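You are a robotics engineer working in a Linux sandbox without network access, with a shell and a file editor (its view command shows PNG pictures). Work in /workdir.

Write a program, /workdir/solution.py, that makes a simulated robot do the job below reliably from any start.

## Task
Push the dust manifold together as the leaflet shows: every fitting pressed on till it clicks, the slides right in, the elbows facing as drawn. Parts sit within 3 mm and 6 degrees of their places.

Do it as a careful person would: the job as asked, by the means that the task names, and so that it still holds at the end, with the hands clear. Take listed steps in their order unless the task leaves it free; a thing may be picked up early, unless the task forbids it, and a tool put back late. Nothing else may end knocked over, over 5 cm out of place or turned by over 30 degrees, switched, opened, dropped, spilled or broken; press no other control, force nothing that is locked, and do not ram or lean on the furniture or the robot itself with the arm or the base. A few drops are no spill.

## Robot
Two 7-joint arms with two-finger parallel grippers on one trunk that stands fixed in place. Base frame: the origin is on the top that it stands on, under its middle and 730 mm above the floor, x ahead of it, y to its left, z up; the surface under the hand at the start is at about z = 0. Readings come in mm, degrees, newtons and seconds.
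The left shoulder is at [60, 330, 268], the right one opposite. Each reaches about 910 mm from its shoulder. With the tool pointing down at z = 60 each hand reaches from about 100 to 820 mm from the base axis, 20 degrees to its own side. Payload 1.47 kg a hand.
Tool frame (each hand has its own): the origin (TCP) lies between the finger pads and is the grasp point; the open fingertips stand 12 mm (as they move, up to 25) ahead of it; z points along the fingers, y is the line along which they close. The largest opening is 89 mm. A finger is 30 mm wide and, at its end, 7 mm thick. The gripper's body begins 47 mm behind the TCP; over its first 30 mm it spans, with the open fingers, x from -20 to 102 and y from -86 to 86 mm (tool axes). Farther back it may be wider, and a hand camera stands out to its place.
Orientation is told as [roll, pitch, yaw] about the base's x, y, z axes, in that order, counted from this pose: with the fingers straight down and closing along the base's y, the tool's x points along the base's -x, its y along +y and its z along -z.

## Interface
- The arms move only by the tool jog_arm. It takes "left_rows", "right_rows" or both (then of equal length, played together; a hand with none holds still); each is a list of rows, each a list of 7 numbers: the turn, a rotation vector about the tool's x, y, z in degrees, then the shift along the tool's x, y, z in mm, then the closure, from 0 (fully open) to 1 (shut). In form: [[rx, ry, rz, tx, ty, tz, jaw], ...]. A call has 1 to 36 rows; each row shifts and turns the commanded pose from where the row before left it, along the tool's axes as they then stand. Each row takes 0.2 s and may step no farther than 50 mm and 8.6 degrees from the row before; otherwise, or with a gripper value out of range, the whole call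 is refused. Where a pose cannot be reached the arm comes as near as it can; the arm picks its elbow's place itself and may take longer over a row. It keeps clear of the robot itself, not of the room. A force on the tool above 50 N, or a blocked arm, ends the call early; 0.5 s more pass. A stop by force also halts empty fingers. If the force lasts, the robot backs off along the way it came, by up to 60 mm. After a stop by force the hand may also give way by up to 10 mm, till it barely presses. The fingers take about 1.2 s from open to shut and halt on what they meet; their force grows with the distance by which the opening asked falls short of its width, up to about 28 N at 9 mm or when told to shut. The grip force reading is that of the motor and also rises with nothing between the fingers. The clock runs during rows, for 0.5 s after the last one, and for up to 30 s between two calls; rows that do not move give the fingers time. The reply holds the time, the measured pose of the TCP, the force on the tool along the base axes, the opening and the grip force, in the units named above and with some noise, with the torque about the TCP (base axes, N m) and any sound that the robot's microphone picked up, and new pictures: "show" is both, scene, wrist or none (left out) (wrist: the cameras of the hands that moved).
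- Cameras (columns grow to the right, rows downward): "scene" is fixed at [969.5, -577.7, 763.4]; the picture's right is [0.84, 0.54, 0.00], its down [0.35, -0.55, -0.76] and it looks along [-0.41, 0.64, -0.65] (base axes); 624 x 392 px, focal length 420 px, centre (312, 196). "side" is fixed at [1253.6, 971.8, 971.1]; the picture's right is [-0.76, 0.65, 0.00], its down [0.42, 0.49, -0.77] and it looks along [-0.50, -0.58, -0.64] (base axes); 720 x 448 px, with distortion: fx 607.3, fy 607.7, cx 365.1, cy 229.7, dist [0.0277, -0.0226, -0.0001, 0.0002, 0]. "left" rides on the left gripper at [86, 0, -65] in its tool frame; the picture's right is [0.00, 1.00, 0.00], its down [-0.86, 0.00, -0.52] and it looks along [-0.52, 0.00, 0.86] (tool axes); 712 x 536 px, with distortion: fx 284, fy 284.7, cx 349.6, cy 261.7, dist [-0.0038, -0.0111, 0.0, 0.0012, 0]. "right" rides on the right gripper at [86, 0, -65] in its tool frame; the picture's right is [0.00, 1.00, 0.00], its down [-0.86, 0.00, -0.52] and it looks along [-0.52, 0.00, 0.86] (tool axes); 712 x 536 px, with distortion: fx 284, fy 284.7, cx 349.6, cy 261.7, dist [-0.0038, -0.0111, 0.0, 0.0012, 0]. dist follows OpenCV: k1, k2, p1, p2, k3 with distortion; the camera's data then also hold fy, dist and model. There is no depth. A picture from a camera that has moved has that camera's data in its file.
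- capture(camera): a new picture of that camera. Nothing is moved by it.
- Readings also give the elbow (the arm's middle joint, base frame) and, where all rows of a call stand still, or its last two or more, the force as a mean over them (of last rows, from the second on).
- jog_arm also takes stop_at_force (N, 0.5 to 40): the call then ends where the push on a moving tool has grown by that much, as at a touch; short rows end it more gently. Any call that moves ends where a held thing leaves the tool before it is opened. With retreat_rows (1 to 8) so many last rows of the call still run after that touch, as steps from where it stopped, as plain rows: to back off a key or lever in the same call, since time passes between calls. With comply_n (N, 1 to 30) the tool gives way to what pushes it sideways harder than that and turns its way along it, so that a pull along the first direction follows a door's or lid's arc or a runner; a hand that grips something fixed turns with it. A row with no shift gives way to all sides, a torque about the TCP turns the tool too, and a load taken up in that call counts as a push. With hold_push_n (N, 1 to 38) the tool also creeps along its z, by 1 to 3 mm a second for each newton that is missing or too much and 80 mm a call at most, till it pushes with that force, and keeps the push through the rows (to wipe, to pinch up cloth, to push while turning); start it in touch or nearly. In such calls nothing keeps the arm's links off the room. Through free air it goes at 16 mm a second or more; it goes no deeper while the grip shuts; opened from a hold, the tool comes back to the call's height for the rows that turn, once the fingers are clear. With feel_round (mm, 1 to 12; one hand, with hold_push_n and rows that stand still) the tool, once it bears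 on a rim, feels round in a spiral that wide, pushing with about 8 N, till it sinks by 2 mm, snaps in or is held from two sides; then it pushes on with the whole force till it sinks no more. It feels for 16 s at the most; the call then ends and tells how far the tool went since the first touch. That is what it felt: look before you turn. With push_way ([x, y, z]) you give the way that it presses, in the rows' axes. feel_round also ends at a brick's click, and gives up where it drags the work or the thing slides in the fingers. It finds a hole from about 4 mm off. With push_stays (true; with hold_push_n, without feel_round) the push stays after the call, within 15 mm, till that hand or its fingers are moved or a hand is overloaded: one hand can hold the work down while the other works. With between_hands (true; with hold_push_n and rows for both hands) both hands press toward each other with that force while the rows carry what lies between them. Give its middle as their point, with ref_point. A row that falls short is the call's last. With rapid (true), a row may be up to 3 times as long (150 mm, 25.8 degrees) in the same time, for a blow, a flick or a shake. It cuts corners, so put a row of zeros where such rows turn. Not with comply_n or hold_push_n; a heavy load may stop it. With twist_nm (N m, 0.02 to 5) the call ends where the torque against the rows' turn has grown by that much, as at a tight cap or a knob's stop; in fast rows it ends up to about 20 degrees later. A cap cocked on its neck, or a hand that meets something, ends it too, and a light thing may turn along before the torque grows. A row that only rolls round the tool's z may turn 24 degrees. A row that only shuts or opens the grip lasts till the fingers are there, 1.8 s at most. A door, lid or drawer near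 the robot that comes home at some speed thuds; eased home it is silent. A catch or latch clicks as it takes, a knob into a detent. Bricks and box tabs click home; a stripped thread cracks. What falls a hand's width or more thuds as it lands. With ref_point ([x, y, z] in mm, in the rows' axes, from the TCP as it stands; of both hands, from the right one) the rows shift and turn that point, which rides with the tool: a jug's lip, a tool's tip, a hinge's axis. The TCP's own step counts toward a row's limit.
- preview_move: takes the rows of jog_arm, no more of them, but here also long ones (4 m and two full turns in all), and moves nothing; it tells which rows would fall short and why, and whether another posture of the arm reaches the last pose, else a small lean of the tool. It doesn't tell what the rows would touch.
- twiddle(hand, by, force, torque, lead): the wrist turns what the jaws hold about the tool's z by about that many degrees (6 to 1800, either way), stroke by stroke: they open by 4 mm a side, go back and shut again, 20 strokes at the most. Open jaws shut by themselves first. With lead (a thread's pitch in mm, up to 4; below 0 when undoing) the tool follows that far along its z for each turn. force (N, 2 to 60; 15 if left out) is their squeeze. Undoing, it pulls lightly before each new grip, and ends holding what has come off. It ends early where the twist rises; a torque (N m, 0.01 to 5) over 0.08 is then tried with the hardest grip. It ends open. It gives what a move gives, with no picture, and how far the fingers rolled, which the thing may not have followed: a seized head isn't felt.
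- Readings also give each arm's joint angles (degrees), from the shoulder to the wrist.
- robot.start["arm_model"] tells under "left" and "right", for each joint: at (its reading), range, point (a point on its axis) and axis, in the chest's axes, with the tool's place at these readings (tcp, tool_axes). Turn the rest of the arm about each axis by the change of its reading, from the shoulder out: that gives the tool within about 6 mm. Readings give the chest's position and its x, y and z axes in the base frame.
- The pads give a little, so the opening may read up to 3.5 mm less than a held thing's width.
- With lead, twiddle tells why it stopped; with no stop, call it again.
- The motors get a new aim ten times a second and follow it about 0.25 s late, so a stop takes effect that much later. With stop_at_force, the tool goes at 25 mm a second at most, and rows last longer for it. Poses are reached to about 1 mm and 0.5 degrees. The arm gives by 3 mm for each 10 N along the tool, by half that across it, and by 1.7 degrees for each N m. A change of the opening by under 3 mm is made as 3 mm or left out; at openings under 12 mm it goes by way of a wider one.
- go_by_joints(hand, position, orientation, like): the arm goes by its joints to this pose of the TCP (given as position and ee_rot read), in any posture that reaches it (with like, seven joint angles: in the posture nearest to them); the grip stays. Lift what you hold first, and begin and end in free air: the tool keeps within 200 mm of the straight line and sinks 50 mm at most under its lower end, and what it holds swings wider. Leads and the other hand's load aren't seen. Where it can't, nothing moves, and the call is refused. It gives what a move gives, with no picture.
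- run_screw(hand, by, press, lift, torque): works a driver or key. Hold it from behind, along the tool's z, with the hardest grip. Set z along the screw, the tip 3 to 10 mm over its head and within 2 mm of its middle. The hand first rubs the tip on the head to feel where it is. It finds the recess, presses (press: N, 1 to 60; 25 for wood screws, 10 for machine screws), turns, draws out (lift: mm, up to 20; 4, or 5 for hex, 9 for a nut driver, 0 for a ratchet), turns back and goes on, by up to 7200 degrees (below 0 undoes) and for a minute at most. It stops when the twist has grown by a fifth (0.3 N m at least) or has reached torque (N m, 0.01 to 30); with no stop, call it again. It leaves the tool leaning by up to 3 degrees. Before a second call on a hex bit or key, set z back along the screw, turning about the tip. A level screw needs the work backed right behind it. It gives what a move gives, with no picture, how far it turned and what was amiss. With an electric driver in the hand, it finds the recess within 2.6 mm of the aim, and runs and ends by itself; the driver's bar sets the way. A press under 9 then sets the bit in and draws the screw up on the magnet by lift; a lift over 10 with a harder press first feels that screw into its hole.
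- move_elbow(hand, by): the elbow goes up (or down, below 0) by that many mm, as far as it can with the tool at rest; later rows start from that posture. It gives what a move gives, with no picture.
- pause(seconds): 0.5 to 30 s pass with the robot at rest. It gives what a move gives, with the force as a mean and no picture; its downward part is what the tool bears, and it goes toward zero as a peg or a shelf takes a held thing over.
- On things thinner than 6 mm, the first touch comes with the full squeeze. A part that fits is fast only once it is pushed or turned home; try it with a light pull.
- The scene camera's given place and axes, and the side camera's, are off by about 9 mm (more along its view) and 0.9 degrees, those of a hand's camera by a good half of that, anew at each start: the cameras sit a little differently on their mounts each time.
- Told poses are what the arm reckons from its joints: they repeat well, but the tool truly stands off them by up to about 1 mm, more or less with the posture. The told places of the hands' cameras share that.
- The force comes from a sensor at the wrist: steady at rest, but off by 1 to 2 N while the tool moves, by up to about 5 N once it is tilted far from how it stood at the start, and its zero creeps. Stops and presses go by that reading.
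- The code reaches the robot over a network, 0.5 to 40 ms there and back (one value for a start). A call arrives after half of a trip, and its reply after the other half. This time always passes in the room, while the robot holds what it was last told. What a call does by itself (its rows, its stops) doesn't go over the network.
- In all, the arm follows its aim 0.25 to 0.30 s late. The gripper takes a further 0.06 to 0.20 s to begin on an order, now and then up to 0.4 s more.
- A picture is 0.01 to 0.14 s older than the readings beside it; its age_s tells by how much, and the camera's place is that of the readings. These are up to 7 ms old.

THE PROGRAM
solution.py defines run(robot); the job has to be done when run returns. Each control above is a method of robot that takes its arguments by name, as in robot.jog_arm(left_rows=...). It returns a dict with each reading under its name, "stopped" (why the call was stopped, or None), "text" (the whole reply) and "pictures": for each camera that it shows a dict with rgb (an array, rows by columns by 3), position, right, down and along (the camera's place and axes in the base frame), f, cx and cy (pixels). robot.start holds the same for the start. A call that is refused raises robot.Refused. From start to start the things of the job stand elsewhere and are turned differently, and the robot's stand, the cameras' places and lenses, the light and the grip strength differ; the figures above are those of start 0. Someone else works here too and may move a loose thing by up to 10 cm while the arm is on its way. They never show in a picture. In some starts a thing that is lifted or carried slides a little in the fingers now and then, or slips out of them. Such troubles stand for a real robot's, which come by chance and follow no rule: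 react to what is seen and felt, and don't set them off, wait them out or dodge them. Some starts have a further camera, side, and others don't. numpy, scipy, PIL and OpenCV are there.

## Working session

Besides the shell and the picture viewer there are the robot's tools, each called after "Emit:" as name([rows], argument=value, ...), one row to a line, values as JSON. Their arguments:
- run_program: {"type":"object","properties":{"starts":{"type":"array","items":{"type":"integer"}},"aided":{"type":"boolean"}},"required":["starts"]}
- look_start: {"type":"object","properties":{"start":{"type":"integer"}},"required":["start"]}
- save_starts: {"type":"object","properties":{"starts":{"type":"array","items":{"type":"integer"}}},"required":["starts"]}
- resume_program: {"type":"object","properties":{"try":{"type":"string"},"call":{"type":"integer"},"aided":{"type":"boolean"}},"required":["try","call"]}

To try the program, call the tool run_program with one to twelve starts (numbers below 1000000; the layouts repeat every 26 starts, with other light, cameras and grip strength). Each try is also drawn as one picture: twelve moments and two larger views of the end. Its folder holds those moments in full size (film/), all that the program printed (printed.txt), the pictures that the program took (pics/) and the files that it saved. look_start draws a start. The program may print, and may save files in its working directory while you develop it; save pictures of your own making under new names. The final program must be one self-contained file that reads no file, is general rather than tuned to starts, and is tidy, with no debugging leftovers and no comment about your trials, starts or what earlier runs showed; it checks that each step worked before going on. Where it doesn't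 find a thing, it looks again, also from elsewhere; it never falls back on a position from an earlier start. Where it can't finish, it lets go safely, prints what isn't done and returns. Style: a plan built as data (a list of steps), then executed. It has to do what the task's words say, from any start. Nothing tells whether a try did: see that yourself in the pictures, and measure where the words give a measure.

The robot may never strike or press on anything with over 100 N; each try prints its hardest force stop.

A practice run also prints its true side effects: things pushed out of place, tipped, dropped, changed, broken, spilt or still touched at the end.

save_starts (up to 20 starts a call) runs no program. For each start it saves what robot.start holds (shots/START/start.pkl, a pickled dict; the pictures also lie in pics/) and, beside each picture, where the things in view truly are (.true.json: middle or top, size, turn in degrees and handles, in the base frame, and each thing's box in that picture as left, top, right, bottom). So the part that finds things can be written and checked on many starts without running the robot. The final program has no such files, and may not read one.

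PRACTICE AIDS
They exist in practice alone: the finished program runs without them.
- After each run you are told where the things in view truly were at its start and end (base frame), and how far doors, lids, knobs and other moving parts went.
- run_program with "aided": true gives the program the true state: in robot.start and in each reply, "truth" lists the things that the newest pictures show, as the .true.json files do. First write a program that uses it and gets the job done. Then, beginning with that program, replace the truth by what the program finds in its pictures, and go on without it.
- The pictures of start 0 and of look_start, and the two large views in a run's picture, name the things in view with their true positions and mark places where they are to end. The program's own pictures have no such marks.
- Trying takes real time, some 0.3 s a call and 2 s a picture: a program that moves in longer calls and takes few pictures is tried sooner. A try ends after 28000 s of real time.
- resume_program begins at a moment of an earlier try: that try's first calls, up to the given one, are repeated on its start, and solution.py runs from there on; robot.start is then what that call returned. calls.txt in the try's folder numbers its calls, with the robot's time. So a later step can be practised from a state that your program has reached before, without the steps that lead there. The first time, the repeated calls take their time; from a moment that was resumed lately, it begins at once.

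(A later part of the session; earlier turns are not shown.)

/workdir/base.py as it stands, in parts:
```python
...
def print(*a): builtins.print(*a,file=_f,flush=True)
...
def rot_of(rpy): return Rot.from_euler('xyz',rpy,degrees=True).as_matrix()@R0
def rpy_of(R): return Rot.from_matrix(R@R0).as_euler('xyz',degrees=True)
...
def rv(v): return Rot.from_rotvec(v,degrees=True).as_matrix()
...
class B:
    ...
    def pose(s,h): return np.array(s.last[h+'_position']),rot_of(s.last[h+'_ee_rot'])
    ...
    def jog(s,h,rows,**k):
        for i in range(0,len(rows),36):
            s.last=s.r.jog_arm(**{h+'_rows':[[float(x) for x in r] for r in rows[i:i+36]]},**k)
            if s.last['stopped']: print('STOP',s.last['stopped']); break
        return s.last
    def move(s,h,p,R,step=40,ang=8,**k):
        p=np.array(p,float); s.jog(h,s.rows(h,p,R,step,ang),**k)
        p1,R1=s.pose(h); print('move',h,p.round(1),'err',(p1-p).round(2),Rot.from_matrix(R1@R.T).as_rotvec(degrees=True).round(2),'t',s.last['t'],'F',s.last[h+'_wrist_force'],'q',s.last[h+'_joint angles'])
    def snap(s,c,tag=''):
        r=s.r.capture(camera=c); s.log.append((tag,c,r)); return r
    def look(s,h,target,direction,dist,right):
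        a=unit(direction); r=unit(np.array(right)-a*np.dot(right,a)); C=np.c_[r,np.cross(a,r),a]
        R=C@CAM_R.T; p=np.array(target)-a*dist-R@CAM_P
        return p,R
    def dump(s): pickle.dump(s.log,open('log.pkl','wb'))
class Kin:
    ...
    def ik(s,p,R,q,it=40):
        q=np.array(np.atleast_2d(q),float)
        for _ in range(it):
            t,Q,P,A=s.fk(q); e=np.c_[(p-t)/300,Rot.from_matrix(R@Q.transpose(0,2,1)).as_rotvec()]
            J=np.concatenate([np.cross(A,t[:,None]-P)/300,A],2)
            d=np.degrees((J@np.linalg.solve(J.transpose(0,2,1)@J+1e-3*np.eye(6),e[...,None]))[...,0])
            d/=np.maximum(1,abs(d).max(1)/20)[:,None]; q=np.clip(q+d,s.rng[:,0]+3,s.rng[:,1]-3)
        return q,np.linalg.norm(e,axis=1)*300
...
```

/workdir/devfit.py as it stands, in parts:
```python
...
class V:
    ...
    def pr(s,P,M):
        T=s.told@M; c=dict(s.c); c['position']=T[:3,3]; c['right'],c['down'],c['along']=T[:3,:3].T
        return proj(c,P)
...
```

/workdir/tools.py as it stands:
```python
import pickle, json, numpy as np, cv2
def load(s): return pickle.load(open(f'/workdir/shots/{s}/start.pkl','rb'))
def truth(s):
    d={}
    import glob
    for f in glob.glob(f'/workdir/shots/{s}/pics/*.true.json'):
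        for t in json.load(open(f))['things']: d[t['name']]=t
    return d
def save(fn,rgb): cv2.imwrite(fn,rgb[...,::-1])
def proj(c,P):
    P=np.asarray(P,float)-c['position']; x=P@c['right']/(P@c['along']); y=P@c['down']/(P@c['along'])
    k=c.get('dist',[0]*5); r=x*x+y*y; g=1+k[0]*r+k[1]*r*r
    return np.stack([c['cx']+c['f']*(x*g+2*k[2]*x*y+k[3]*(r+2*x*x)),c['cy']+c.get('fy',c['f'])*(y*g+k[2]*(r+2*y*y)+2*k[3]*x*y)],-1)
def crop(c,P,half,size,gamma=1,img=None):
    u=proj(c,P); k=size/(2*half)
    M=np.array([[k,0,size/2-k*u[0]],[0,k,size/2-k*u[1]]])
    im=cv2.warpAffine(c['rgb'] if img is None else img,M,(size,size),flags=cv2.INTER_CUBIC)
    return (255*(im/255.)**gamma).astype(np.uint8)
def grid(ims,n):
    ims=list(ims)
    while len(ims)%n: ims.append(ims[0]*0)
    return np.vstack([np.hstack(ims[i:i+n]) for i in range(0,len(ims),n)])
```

```bash
cd /workdir
cat > e4.py <<'EOF'
def run(robot):
    b=B(robot); h='left'
    K={h:Kin(robot.start['arm_model'][h],np.array([0,0,268.])) for h in('left','right')}; cmd={}
    def st(tag):
        r=b.last; extra=[l for l in r['text'].split('\n') if not l.startswith(('left_','right_','chest','t:','left joints','right joints'))]
        print(tag,r['t'],r[h+'_position'],r[h+'_ee_rot'],'F',r[h+'_wrist_force'],'w',r[h+'_opening'],r['stopped'] or '',*extra)
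    def goR(p,R):
        q0=np.array(b.last[h+'_joint angles']); seeds=np.tile(q0,(3,1)); seeds[:,6]=[-120,0,120]; seeds[:,2]=0; seeds[:,4]=0
        q,e=K[h].ik(np.array(p,float),R,seeds); q=q[np.argmin(e)]
        b.last=robot.go_by_joints(hand=h,position=[float(x) for x in p],orientation=rpy_of(R).tolist(),like=q.tolist()); cmd[h]=np.array(p,float)
    def go(p,yaw): goR(p,rot_of([0,0,yaw]))
    def grip(w):
        b.jaw[h]=1-w/89; b.jog(h,[[0,0,0,0,0,0,b.jaw[h]]])
    def rel(d,n=1,**k):
        p,R=b.pose(h); b.jog(h,[[0,0,0,*(R.T@np.array(d)/n),b.jaw[h]]]*n,**k); cmd[h]=cmd[h]+d
    def mv(p,tag=None):
        rel(np.array(p)-cmd[h],6)
        e=np.array(p)-b.pose(h)[0]
        if tag or np.linalg.norm(e)>1.5: print('err',tag,e.round(1))
        if np.linalg.norm(e)>1.5: cmd[h]=b.pose(h)[0]
    def push(tag,n=5,**k):
        rel([0,0,0],n,**k); st(tag); cmd[h]=b.pose(h)[0]
    def tru(n):
        r=b.snap(h,n); print('   ',[(t['centre'],t['yaw'],t['tilt']) for t in r['truth'] if t['name'] in(n,'dust manifold chamber')])
    C=rv([0,0,92.39]); c=np.array([503.7,277.15,0]); port=lambda x,y,z: c+C@[x,y,z]
    b.move('right',[400,-400,330],rot_of([0,0,0]))
    go([445,35,150],-90); grip(56); mv([445,35,9+5+23],'a'); grip(0); mv([445,35,150]); tru('green blanking cap')
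    go(port(-50,52,150),-90); mv(port(-50+3,52,63+28+18),'b'); push('cap feel',hold_push_n=20,feel_round=4)
    grip(56); st('open'); mv(cmd[h]+[0,0,80],'up'); tru('green blanking cap')
    for name,p,r,px,off in (('yellow blast gate',[545,60],16,5,0),('red blast gate',[544.5,-24.3],20,-100,2.5)):
        go([*p,150],-180); grip(2*r+14); mv([*p,9+30+24],'a'); grip(0); mv([*p,170]); tru(name)
        go(port(px,-42,190),-177.6); mv(port(px+off,-42,63+54+18),'b')
        if off: push('feel',hold_push_n=30,feel_round=4)
        else:
            for f in (8,15,20,25,30,35): push('push %d'%f,n=10,hold_push_n=f,comply_n=2)
        grip(2*r+14); mv(cmd[h]+[0,0,80],'up'); tru(name)
    k=np.array([658.8,79.5,0])+rv([0,0,32.6])@[0,-37+6,0]; yaw=32.6-90-180
    go(k+[0,0,150],yaw); grip(30); mv(k+[0,0,9+7+25],'a'); grip(0); mv(k+[0,0,170]); tru('red gate slide')
    go(port(-100,-42-28-68-5,170),-177.6); mv(port(-100,-42-28-68-5,63+19.8+32),'b'); tru('red gate slide')
    rel(C@[0,62,0],12,stop_at_force=4); st('slide'); tru('red gate slide'); cmd[h]=b.pose(h)[0]
    grip(30); mv(cmd[h]+[0,0,80],'up')
    go(port(-100,-42-12,190),-87.6); grip(89); mv(port(-100,-42-12,63+18+14),'c'); st('pre')
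    for w in (82,79,76,73,70,60): grip(w); st('pinch %d %s'%(w,b.last[h+'_finger_force']))
    grip(89); mv(cmd[h]+[0,0,100],'up'); tru('red gate slide')
    go([450,350,400],-90)
    h='right'; goR([500,-100,300],rot_of([0,0,0])); 
    for w,yaw in ((89,-90),(40,-90),(40,0),(40,-180),(89,0)):
        h='right'; go([500,-100,300],yaw); grip(w)
        h='left'; p,R=b.look(h,[500,-100,420],[0,-1,0],300,[-1,0,0]); 
        p,R=b.look(h,[500,-100,340],[0,-1,-.0],330,[1,0,0]); goR(p,R); b.snap(h,'gripper')
    b.dump()
EOF
cat base.py e4.py > solution.py
```

```text
(no output)
```

Emit:
run_program(starts=[21], aided=true)

```text
start 21: the program ran to its end; ended at 145 s after 89 calls; force stops 0; side effects: none; picture: runs/008_start21/film.png
truly, at the start (base frame, mm): dust manifold chamber middle [503.0, 278.0, 39.0], turned 92.0 degrees; red gate slide middle [659.0, 79.0, 20.0], turned 33.0 degrees; yellow gate slide middle [564.0, -170.0, 17.0], turned 160.0 degrees; blue gate slide middle [650.0, -7.0, 20.0], turned 74.0 degrees; red blast gate middle [545.0, -25.0, 31.0], turned 90.0 degrees; large riser pipe middle [567.0, 528.0, 31.0], turned 10.0 degrees; large pipe elbow middle [474.0, 692.0, 29.0], turned -117.0 degrees; yellow blast gate middle [545.0, 60.0, 31.0], turned 90.0 degrees; medium riser pipe middle [390.0, 545.0, 23.0], turned 109.0 degrees; medium pipe elbow middle [638.0, 555.0, 26.0], turned -68.0 degrees; blue blast gate middle [367.0, -180.0, 21.0], turned 131.0 degrees; small riser pipe middle [584.0, 829.0, 15.0], turned 64.0 degrees; small pipe elbow middle [690.0, 702.0, 23.0], turned -120.0 degrees; green blanking cap middle [445.0, 35.0, 19.0], turned 90.0 degrees; vacuum hose adaptor middle [456.0, -41.0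, 31.0], turned 163.0 degrees; manifold leaflet middle [252.0, 243.0, 133.0], turned 95.0 degrees
truly, at the end (base frame, mm): dust manifold chamber middle [502.0, 277.0, 39.0], turned 92.0 degrees; red gate slide middle [561.0, 179.0, 93.0], turned 92.0 degrees; yellow gate slide middle [564.0, -170.0, 17.0], turned 160.0 degrees; blue gate slide middle [650.0, -7.0, 20.0], turned 74.0 degrees; red blast gate middle [547.0, 178.0, 85.0], turned 92.0 degrees; large riser pipe middle [567.0, 528.0, 31.0], turned 10.0 degrees; large pipe elbow middle [474.0, 692.0, 29.0], turned -117.0 degrees; yellow blast gate middle [544.0, 283.0, 85.0], turned 92.0 degrees; medium riser pipe middle [390.0, 545.0, 23.0], turned 109.0 degrees; medium pipe elbow middle [638.0, 555.0, 26.0], turned -68.0 degrees; blue blast gate middle [367.0, -180.0, 21.0], turned 131.0 degrees; small riser pipe middle [584.0, 829.0, 15.0], turned 64.0 degrees; small pipe elbow middle [690.0, 702.0, 23.0], turned -120.0 degrees; green blanking cap middle [451.0, 225.0, 73.0], turned 90.0 degrees; vacuum hose adaptor middle [456.0, -44.0, 32.0], turned -163.0 degrees; blast gate board middle [550.0, -25.0, 5.0], turned 90.0 degrees
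```

```bash
cd /workdir; d=$(ls -d runs/*|tail -1); grep -v '^move' $d/log.txt | cut -c1-330 | head -70
```

```text
err a [-1.  -0.5 -0.1]
    [([503.0, 278.0, 39.0], 92.0, 0), ([444.0, 34.0, 132.0], 90.0, 0)]
err b [-0.1  0.3  0.4]
STOP stopped in row 5 (left hand): it sank and bears again, or is held from two sides; the commanded pose is now the measured one
cap feel 19.2 [453.2, 226.9, 89.7] [-0.5, 0.0, -89.9] F [-0.3, -0.1, 1.0] w 42.2 stopped in row 5 (left hand): it sank and bears again, or is held from two sides; the commanded pose is now the measured one the left tool went since the first touch: [-0.6, -0.1, -1.0] heard: snap stopped in row 5 (left hand): it sank and bears aga
open 20.4 [453.2, 226.9, 89.6] [-0.5, 0.0, -89.9] F [-0.1, -0.1, 0.2] w 55.4 
err up [0.3 0.1 0.5]
    [([503.0, 278.0, 39.0], 92.0, 0), ([452.0, 226.0, 73.0], 90.0, 0)]
err a [0.1 0.5 0.1]
    [([503.0, 278.0, 39.0], 92.0, 0), ([545.0, 59.0, 137.0], 90.0, 0)]
err b [ 0.3 -0.   0. ]
push 8 35.6 [545.0, 284.5, 118.3] [-0.2, 0.1, -177.7] F [-1.3, 1.1, 6.6] w 32.0 
push 15 38.1 [545.0, 284.6, 118.0] [-0.1, 0.5, -177.7] F [-2.1, 1.0, 16.0] w 32.0 
push 20 40.6 [544.3, 284.7, 117.3] [0.0, 0.8, -177.8] F [-0.7, 0.9, 19.6] w 32.0  heard: snap
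push 25 43.2 [544.2, 284.8, 117.3] [0.1, 0.9, -177.8] F [0.4, -0.6, 23.4] w 32.0 
push 30 45.7 [544.2, 284.8, 117.3] [0.1, 1.0, -177.8] F [0.6, -0.1, 28.3] w 32.0 
push 35 48.3 [544.2, 284.8, 117.2] [0.1, 0.9, -177.8] F [-0.8, 0.7, 34.4] w 32.0 
err up [ 7.9 -0.6 24.3]
    [([503.0, 278.0, 39.0], 92.0, 0), ([545.0, 284.0, 85.0], 92.0, 0)]
err a [ 0.5  0.3 -0.2]
    [([503.0, 278.0, 39.0], 92.0, 0), ([545.0, -25.0, 137.0], 90.0, 0)]
err b [-0.1  0.5  0.4]
STOP stopped in row 5 (left hand): it sank and bears again, or is held from two sides; the commanded pose is now the measured one
feel 66.0 [546.8, 179.6, 116.2] [0.0, 0.0, -177.8] F [-1.0, 0.2, 0.5] w 39.9 stopped in row 5 (left hand): it sank and bears again, or is held from two sides; the commanded pose is now the measured one the left tool went since the first touch: [-4.7, -2.0, -14.3] heard: snap stopped in row 5 (left hand): it sank and bears again,
err up [-0.5 -0.3  0.1]
    [([503.0, 277.0, 39.0], 92.0, 0), ([548.0, 179.0, 85.0], 92.0, 0)]
err a [-1.  -0.4  0.6]
    [([503.0, 277.0, 39.0], 92.0, 0), ([657.0, 79.0, 148.0], 32.0, 0)]
err b [ 0.2  0.  -0.7]
    [([503.0, 277.0, 39.0], 92.0, 0), ([618.0, 181.0, 94.0], 92.0, 0)]
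STOP stopped in row 12 (left hand): the force on the tool changed by as much as was asked; the commanded pose now lies on the row's line, as far along as the tool got
slide 83.5 [592.9, 180.9, 114.2] [0.1, 0.0, -177.8] F [0.0, 0.2, -0.2] w 13.9 stopped in row 12 (left hand): the force on the tool changed by as much as was asked; the commanded pose now lies on the row's line, as far along as the tool got stopped in row 12 (left hand): the force on the tool changed by as much as was asked; the 
    [([502.0, 277.0, 39.0], 91.0, 0), ([560.0, 179.0, 93.0], 92.0, 0)]
err up [-0.6  0.  -0.8]
err c [ 0.4 -0.1 -0.3]
pre 92.3 [561.4, 179.6, 95.3] [-0.1, 0.0, -87.4] F [0.3, 0.3, 0.2] w 88.8 
pinch 82 1.8 93.2 [559.8, 179.2, 94.6] [-0.4, 0.0, -87.5] F [-3.1, 0.1, 1.0] w 82.5 
pinch 79 4.3 94.5 [559.1, 178.8, 95.1] [-0.4, -0.3, -87.8] F [-5.6, 0.4, 2.3] w 80.9 
pinch 76 6.8 95.4 [557.9, 178.8, 95.8] [-0.9, 0.1, -88.0] F [-9.7, 0.7, 5.5] w 77.9 
pinch 73 13.9 101.0 [558.2, 178.9, 96.2] [-0.6, 0.0, -87.8] F [-8.4, 0.0, 5.2] w 77.9 
pinch 70 26.4 106.5 [558.1, 178.7, 96.3] [-0.6, 0.0, -88.0] F [-8.6, -0.2, 5.6] w 77.5 
pinch 60 26.2 112.0 [558.2, 178.7, 96.3] [-0.6, 0.0, -88.0] F [-8.7, -0.4, 5.6] w 77.5 
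err up [ 1.2 -0.3 -0.3]
    [([502.0, 277.0, 39.0], 92.0, 0), ([561.0, 179.0, 93.0], 92.0, 0)]
```

```bash
cd /workdir; grep '^slide' runs/008*/log.txt | grep -c heard; python3 -c "
from devfit import *
L=pickle.load(open('runs/008_start21/log.pkl','rb')); M=pickle.load(open('Ml.pkl','rb'))
g=[r for t,c,r in L if t=='gripper']; out=[]
for r in g:
    v=V(r['pictures']['left']); gx,gz=np.meshgrid(np.arange(-130,130,.8),np.arange(330,-40,-.8))
    u=v.pr(np.stack([500+gx,gx*0-100,300+gz],-1).reshape(-1,3),M).reshape(*gx.shape,2).astype(np.float32)
    im=cv2.remap((255*(v.c['rgb']/255)**.6).astype(np.uint8),u[...,0],u[...,1],1)
    for x in range(-100,101,50): cv2.line(im,(int((x+130)/.8),0),(int((x+130)/.8),999),(0,255,0),1)
    for z in range(0,301,50): cv2.line(im,(0,int((330-z)/.8)),(999,int((330-z)/.8)),(0,255,0),1)
    out.append(im); print(r['pictures']['left']['position'])
save('v/a.png',grid(out,5))
ims=[r['pictures'][c]['rgb'] for t,c,r in L]
save('v/b.png',grid([ims[i][100:500,100:600] for i in (0,2,4,6,7,8)],3))
"
```

```text
0
[500.3 229.3 339.1]
[500.1 229.4 339.3]
[500.1 229.4 339.3]
[500.1 229.4 339.3]
[500.1 229.4 339.3]
```

View /workdir/v/a.png

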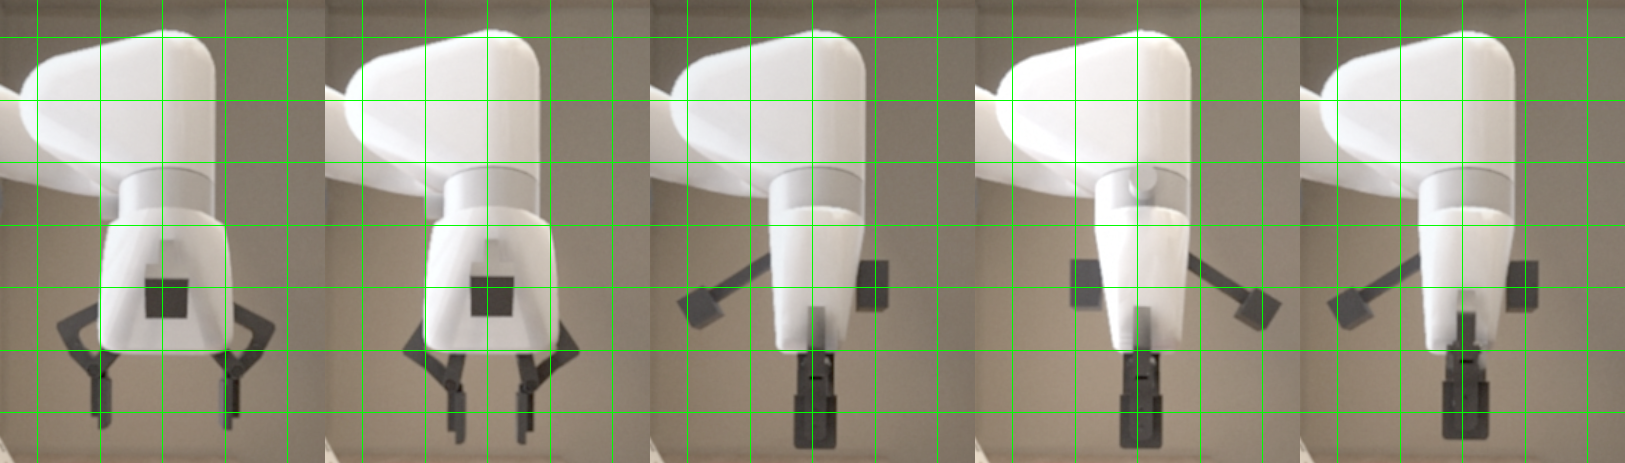

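View /workdir/v/b.png

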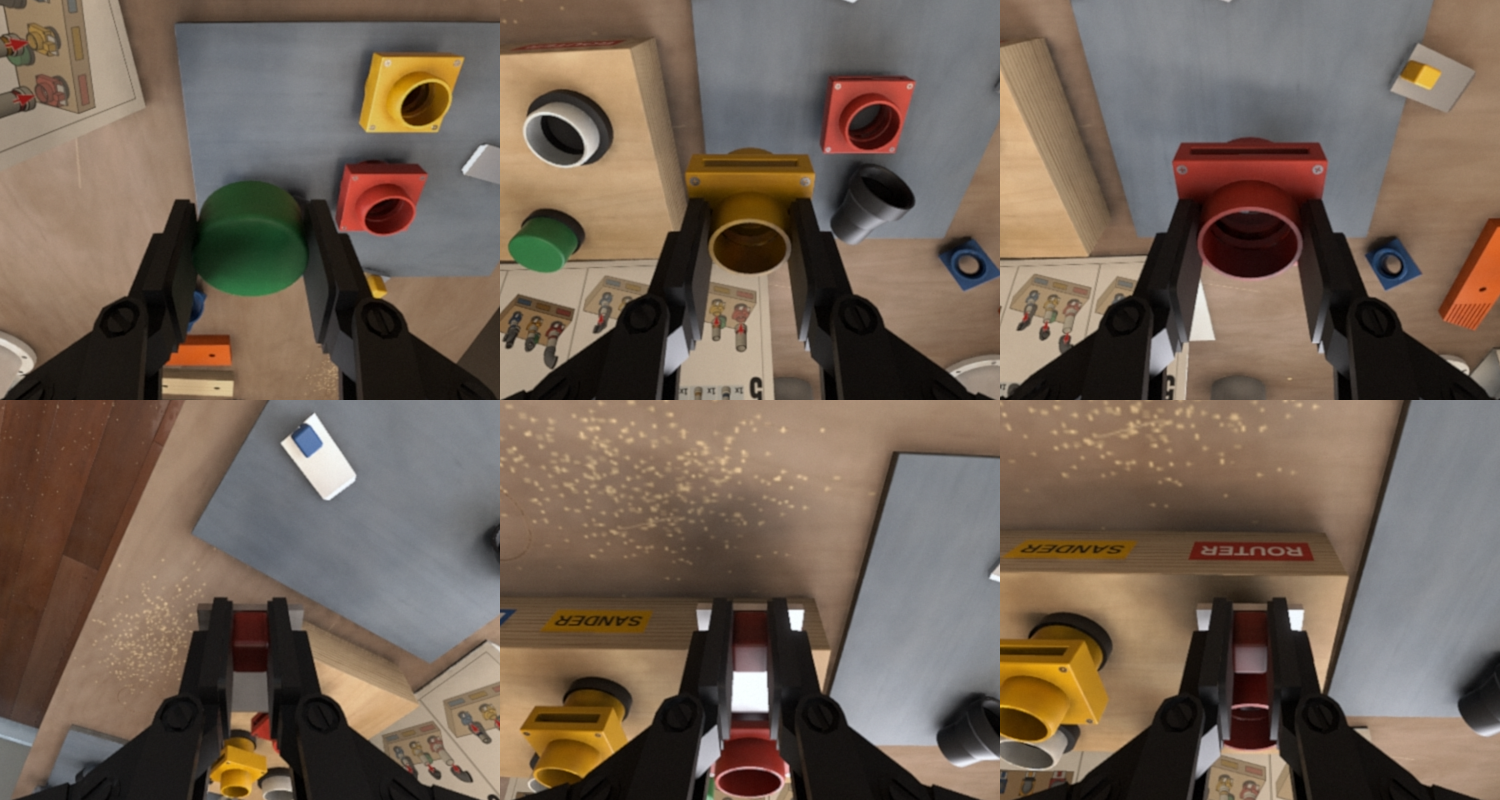

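Emit:
save_starts(starts=[26,35,49,50,61,75,76,1000,2001,3002])

```text
shots/26: start.pkl, pics/000_scene.true.json, pics/000_right.true.json, pics/000_left.true.json, pics/000_side.true.json
shots/35: start.pkl, pics/000_scene.true.json, pics/000_right.true.json, pics/000_left.true.json, pics/000_side.true.json
shots/49: start.pkl, pics/000_scene.true.json, pics/000_right.true.json, pics/000_left.true.json, pics/000_side.true.json
shots/50: start.pkl, pics/000_scene.true.json, pics/000_right.true.json, pics/000_left.true.json, pics/000_side.true.json
shots/61: start.pkl, pics/000_scene.true.json, pics/000_right.true.json, pics/000_left.true.json, pics/000_side.true.json
shots/75: start.pkl, pics/000_scene.true.json, pics/000_right.true.json, pics/000_left.true.json, pics/000_side.true.json
shots/76: start.pkl, pics/000_scene.true.json, pics/000_right.true.json, pics/000_left.true.json, pics/000_side.true.json
shots/1000: start.pkl, pics/000_scene.true.json, pics/000_right.true.json, pics/000_left.true.json, pics/000_side.true.json
shots/2001: start.pkl, pics/000_scene.true.json, pics/000_right.true.json, pics/000_left.true.json, pics/000_side.true.json
shots/3002: start.pkl, pics/000_scene.true.json, pics/000_right.true.json, pics/000_left.true.json, pics/000_side.true.json
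```

```bash
cd /workdir
python3 -c "
from tools import *
for s in (26,35,49,50,61,75,76,1000,2001,3002):
    a,b=truth(s),truth(s%26); S=load(s)
    print(s,list(S['pictures']),S['left_position'],load(s%26)['left_position'],max(np.abs(np.subtract(a[n]['centre'],b[n]['centre'])).max() for n in a if n in b),S['pictures']['scene']['position'],load(s%26)['pictures']['scene']['position'],S['pictures']['left']['f'])
print([s for s in range(26) if 'side' not in load(s)['pictures']])
for s in range(26): S=load(s); print(s,S['left_position'],S['right_position'],S['left_ee_rot'],S['right_ee_rot'],S['left_joint angles'][6],S['right_joint angles'][6])
out=[]
for s in (9,23,24):
    P=load(s)['pictures']; out+=[cv2.resize(P[c]['rgb'],(624,420)) for c in ('side','left','right')]
save('v/a.png',grid(out,3))
"
```

```text
26 ['scene', 'right', 'left', 'side'] [464.9, 423.5, 295.6] [384.1, 416.1, 346.7] 1.0 [1203.5 -738.9  998.1] [ 969.5 -577.7  763.4] 284.0
35 ['scene', 'right', 'left', 'side'] [402.7, 227.6, 300.5] [448.8, 277.2, 314.5] 1.0 [1110.1  898.2  953.4] [ -25.5 -337.6 1000. ] 284.0
49 ['scene', 'right', 'left', 'side'] [392.0, 244.4, 349.9] [355.2, 164.7, 320.7] 0.0 [978.1 277.3 988.4] [1196.2  143.   944.5] 284.0
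50 ['scene', 'right', 'left', 'side'] [382.5, 261.3, 310.3] [392.6, 244.9, 331.7] 0.0 [1247.5 -304.4  688.2] [1160.4 -170.4  861.3] 284.0
61 ['scene', 'right', 'left', 'side'] [414.6, 261.5, 333.4] [448.8, 277.2, 314.5] 1.0 [879.4 605.8 844.8] [ -25.5 -337.6 1000. ] 284.0
75 ['scene', 'right', 'left', 'side'] [400.9, 231.3, 328.3] [355.2, 164.7, 320.7] 0.0 [1375.9   62.   696.7] [1196.2  143.   944.5] 284.0
76 ['scene', 'right', 'left', 'side'] [404.0, 225.4, 278.4] [392.6, 244.9, 331.7] 1.0 [1420.3 -125.9 1110.8] [1160.4 -170.4  861.3] 284.0
1000 ['scene', 'right', 'left', 'side'] [396.3, 238.9, 271.1] [375.0, 272.2, 316.8] 1.0 [918.2 564.5 833.6] [1033.5  564.6  741.7] 284.0
2001 ['scene', 'right', 'left', 'side'] [277.2, 798.4, 335.6] [276.5, 798.6, 267.3] 0.0 [ 879.1 1124.4  732.9] [ 949.6 -320.1 1014.3] 284.0
3002 ['scene', 'right', 'left', 'side'] [378.1, 266.4, 322.3] [375.0, 272.2, 316.8] 0.0 [854.  534.4 894.7] [1033.5  564.6  741.7] 284.0
[]
0 [384.1, 416.1, 346.7] [462.9, 13.0, 365.0] [0.0, 0.0, 0.0] [0.0, -0.1, 0.0] 161.6 -138.3
1 [354.8, 533.8, 351.3] [461.1, 24.2, 265.3] [-0.1, 0.1, 0.1] [0.0, 0.1, 0.0] 139.0 -137.3
2 [361.5, 151.6, 326.0] [365.4, -140.9, 350.7] [0.0, 0.0, 0.0] [0.0, -0.1, 0.0] -139.9 -139.8
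3 [370.7, 277.3, 360.7] [387.7, -55.6, 363.6] [0.0, 0.0, 0.0] [0.1, 0.0, 0.0] -153.1 -140.5
4 [440.5, 476.9, 299.1] [460.6, 45.7, 341.7] [0.0, 0.0, -0.1] [0.0, 0.0, 0.0] 156.1 -136.1
5 [434.3, 460.1, 320.3] [462.6, -6.8, 369.7] [0.0, 0.0, 0.0] [0.1, -0.1, 0.0] 160.7 -140.0
6 [341.9, 312.2, 370.4] [450.3, -106.5, 263.0] [0.0, 0.0, 0.0] [0.0, 0.0, 0.0] -132.2 -150.2
7 [371.8, 517.0, 263.9] [462.1, 28.2, 269.6] [0.0, 0.0, 0.0] [0.1, 0.0, 0.0] 148.1 -136.6
8 [391.0, 248.2, 333.0] [549.8, -330.0, 332.7] [0.0, 0.0, 0.0] [0.0, -0.1, -0.1] -157.1 -151.3
9 [448.8, 277.2, 314.5] [433.8, -330.2, 314.2] [0.0, 0.0, -0.1] [0.0, 0.0, 0.0] -137.8 -152.8
10 [345.1, 308.4, 362.5] [390.5, 34.8, 291.4] [0.0, 0.0, 0.0] [0.1, -0.1, -0.1] -153.1 -131.9
11 [345.6, 365.5, 355.4] [386.7, 62.4, 345.5] [0.1, 0.0, 0.1] [0.0, 0.0, 0.0] 158.2 -129.4
12 [375.0, 272.2, 316.8] [381.2, -90.5, 365.3] [0.0, 0.0, 0.1] [0.1, 0.0, 0.0] -134.0 -141.3
13 [367.1, 390.0, 333.0] [387.0, 59.7, 334.4] [0.0, 0.0, 0.0] [0.0, 0.0, -0.1] 158.6 -129.6
14 [398.9, 293.5, 318.9] [378.0, -102.9, 340.4] [0.0, 0.0, -0.1] [0.0, 0.0, 0.0] -138.6 -141.6
15 [320.1, 455.3, 365.4] [462.8, 10.3, 350.7] [0.0, 0.0, 0.0] [0.0, 0.0, 0.0] 153.7 -138.4
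16 [341.7, 311.7, 368.4] [462.4, 4.3, 331.8] [0.2, 0.2, 0.1] [-0.1, 0.0, 0.0] -147.9 -139.0
17 [402.7, 228.2, 313.4] [380.2, -92.1, 299.7] [0.0, 0.0, 0.0] [0.0, 0.0, 0.0] -138.7 -141.3
18 [348.3, 537.4, 368.3] [459.8, 53.7, 275.8] [0.0, 0.0, 0.0] [0.0, 0.0, 0.0] 138.9 -135.4
19 [386.5, 487.8, 370.3] [456.0, 79.5, 274.6] [0.0, 0.1, -0.1] [0.0, 0.0, 0.0] 142.0 -132.9
20 [355.6, 454.1, 334.9] [385.0, 69.1, 311.0] [0.0, 0.0, 0.0] [-0.1, 0.0, 0.0] 151.4 -128.8
21 [453.1, 487.3, 337.5] [384.1, 76.9, 355.2] [-0.1, -0.1, 0.1] [0.0, 0.0, 0.0] 156.0 -128.1
22 [371.5, 276.6, 355.7] [665.1, -329.9, 216.2] [0.0, 0.0, 0.0] [0.0, 0.0, -0.1] -140.2 -156.3
23 [355.2, 164.7, 320.7] [470.3, -642.8, 215.5] [0.0, 0.0, 0.0] [0.0, 0.0, 0.0] -134.3 142.6
24 [392.6, 244.9, 331.7] [438.2, -147.8, 280.5] [0.0, 0.0, 0.0] [-0.2, 0.1, 0.0] -142.9 -146.7
25 [276.5, 798.6, 267.3] [462.5, -8.5, 274.4] [0.0, 0.0, 0.0] [-0.1, -0.2, 0.0] 103.5 -139.5
```

View /workdir/v/a.png

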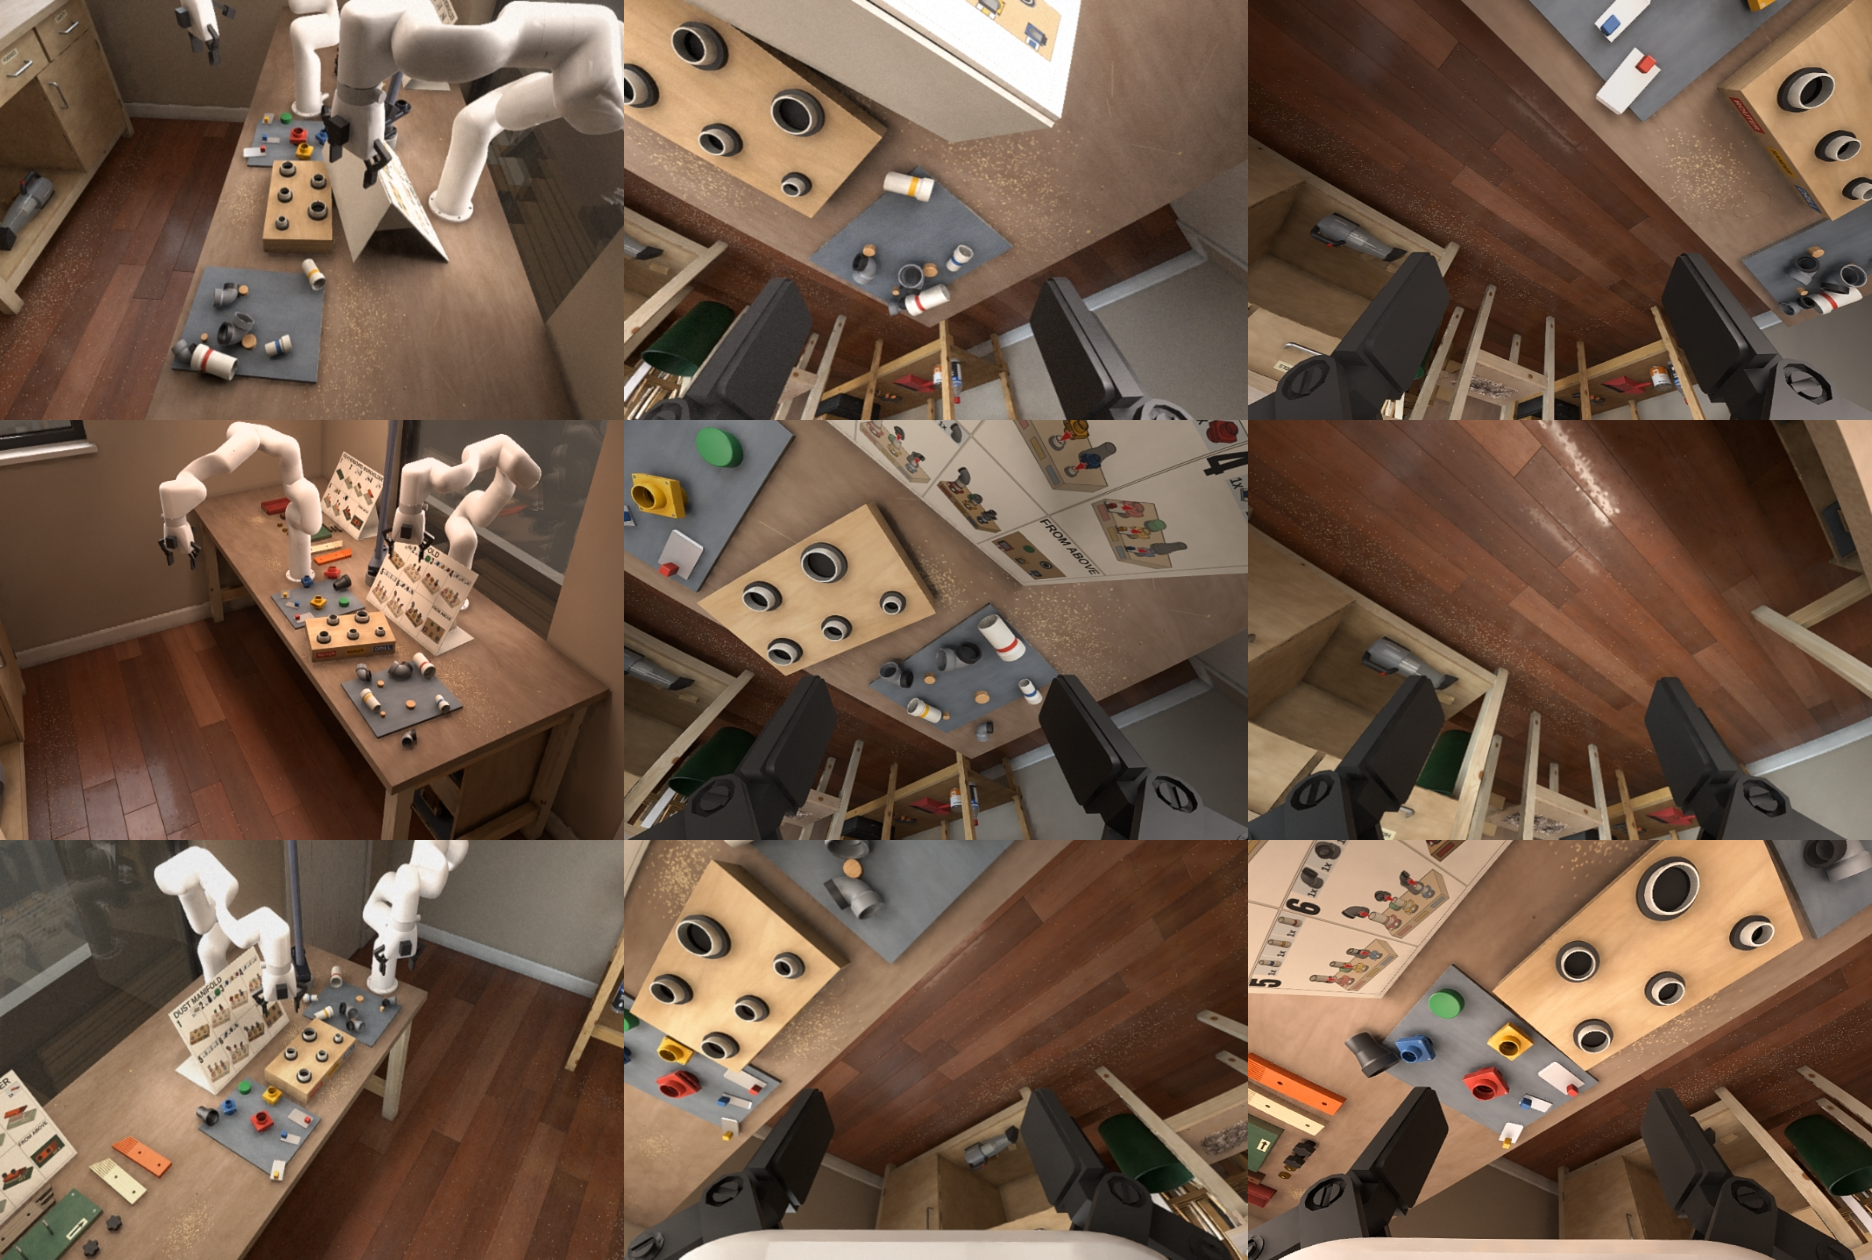

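```bash
cd /workdir; python3 -c "
from tools import *
out=[]
for s,c in ((9,'scene'),(21,'scene'),(19,'scene'),(24,'scene'),(24,'side'),(23,'side'),(23,'scene'),(35,'scene'),(49,'scene'),(50,'scene')):
    C=load(s)['pictures'][c]; im=C['rgb'].copy()
    P=[(0,0,z) for z in range(0,900,50)]+[(x,0,0) for x in (-100,-50,50,100)]+[(0,y,0) for y in (-100,-50,50,100)]
    for i,u in enumerate(proj(C,P)):
        if abs(u).max()<2000: cv2.circle(im,tuple(np.round(u).astype(int).tolist()),1,(0,255,0) if i<18 else (255,0,0) if i<22 else (0,255,255),-1)
    out.append(crop(C,[0,0,90],90,360,.7,im))
save('v/a.png',grid(out,5))
L=pickle.load(open('runs/004_start15/log.pkl','rb')); C=L[1][2]['pictures']['right']
a=np.radians(20); gx,gs=np.meshgrid(np.arange(-230,230,.5),np.arange(300,-20,-.5)); yaw=np.radians(89)
ex=np.array([np.cos(yaw),np.sin(yaw),0]); ey=np.array([-np.sin(yaw),np.cos(yaw),0])
P=np.array([218,97,0])+gx[...,None]*ex+(-96.5+gs*np.sin(a))[...,None]*ey+(gs*np.cos(a))[...,None]*[0,0,1]
u=proj(C,P.reshape(-1,3)).reshape(*gx.shape,2).astype(np.float32); save('v/b.png',cv2.remap(C['rgb'],u[...,0],u[...,1],1))
"
```

```text
(no output)
```

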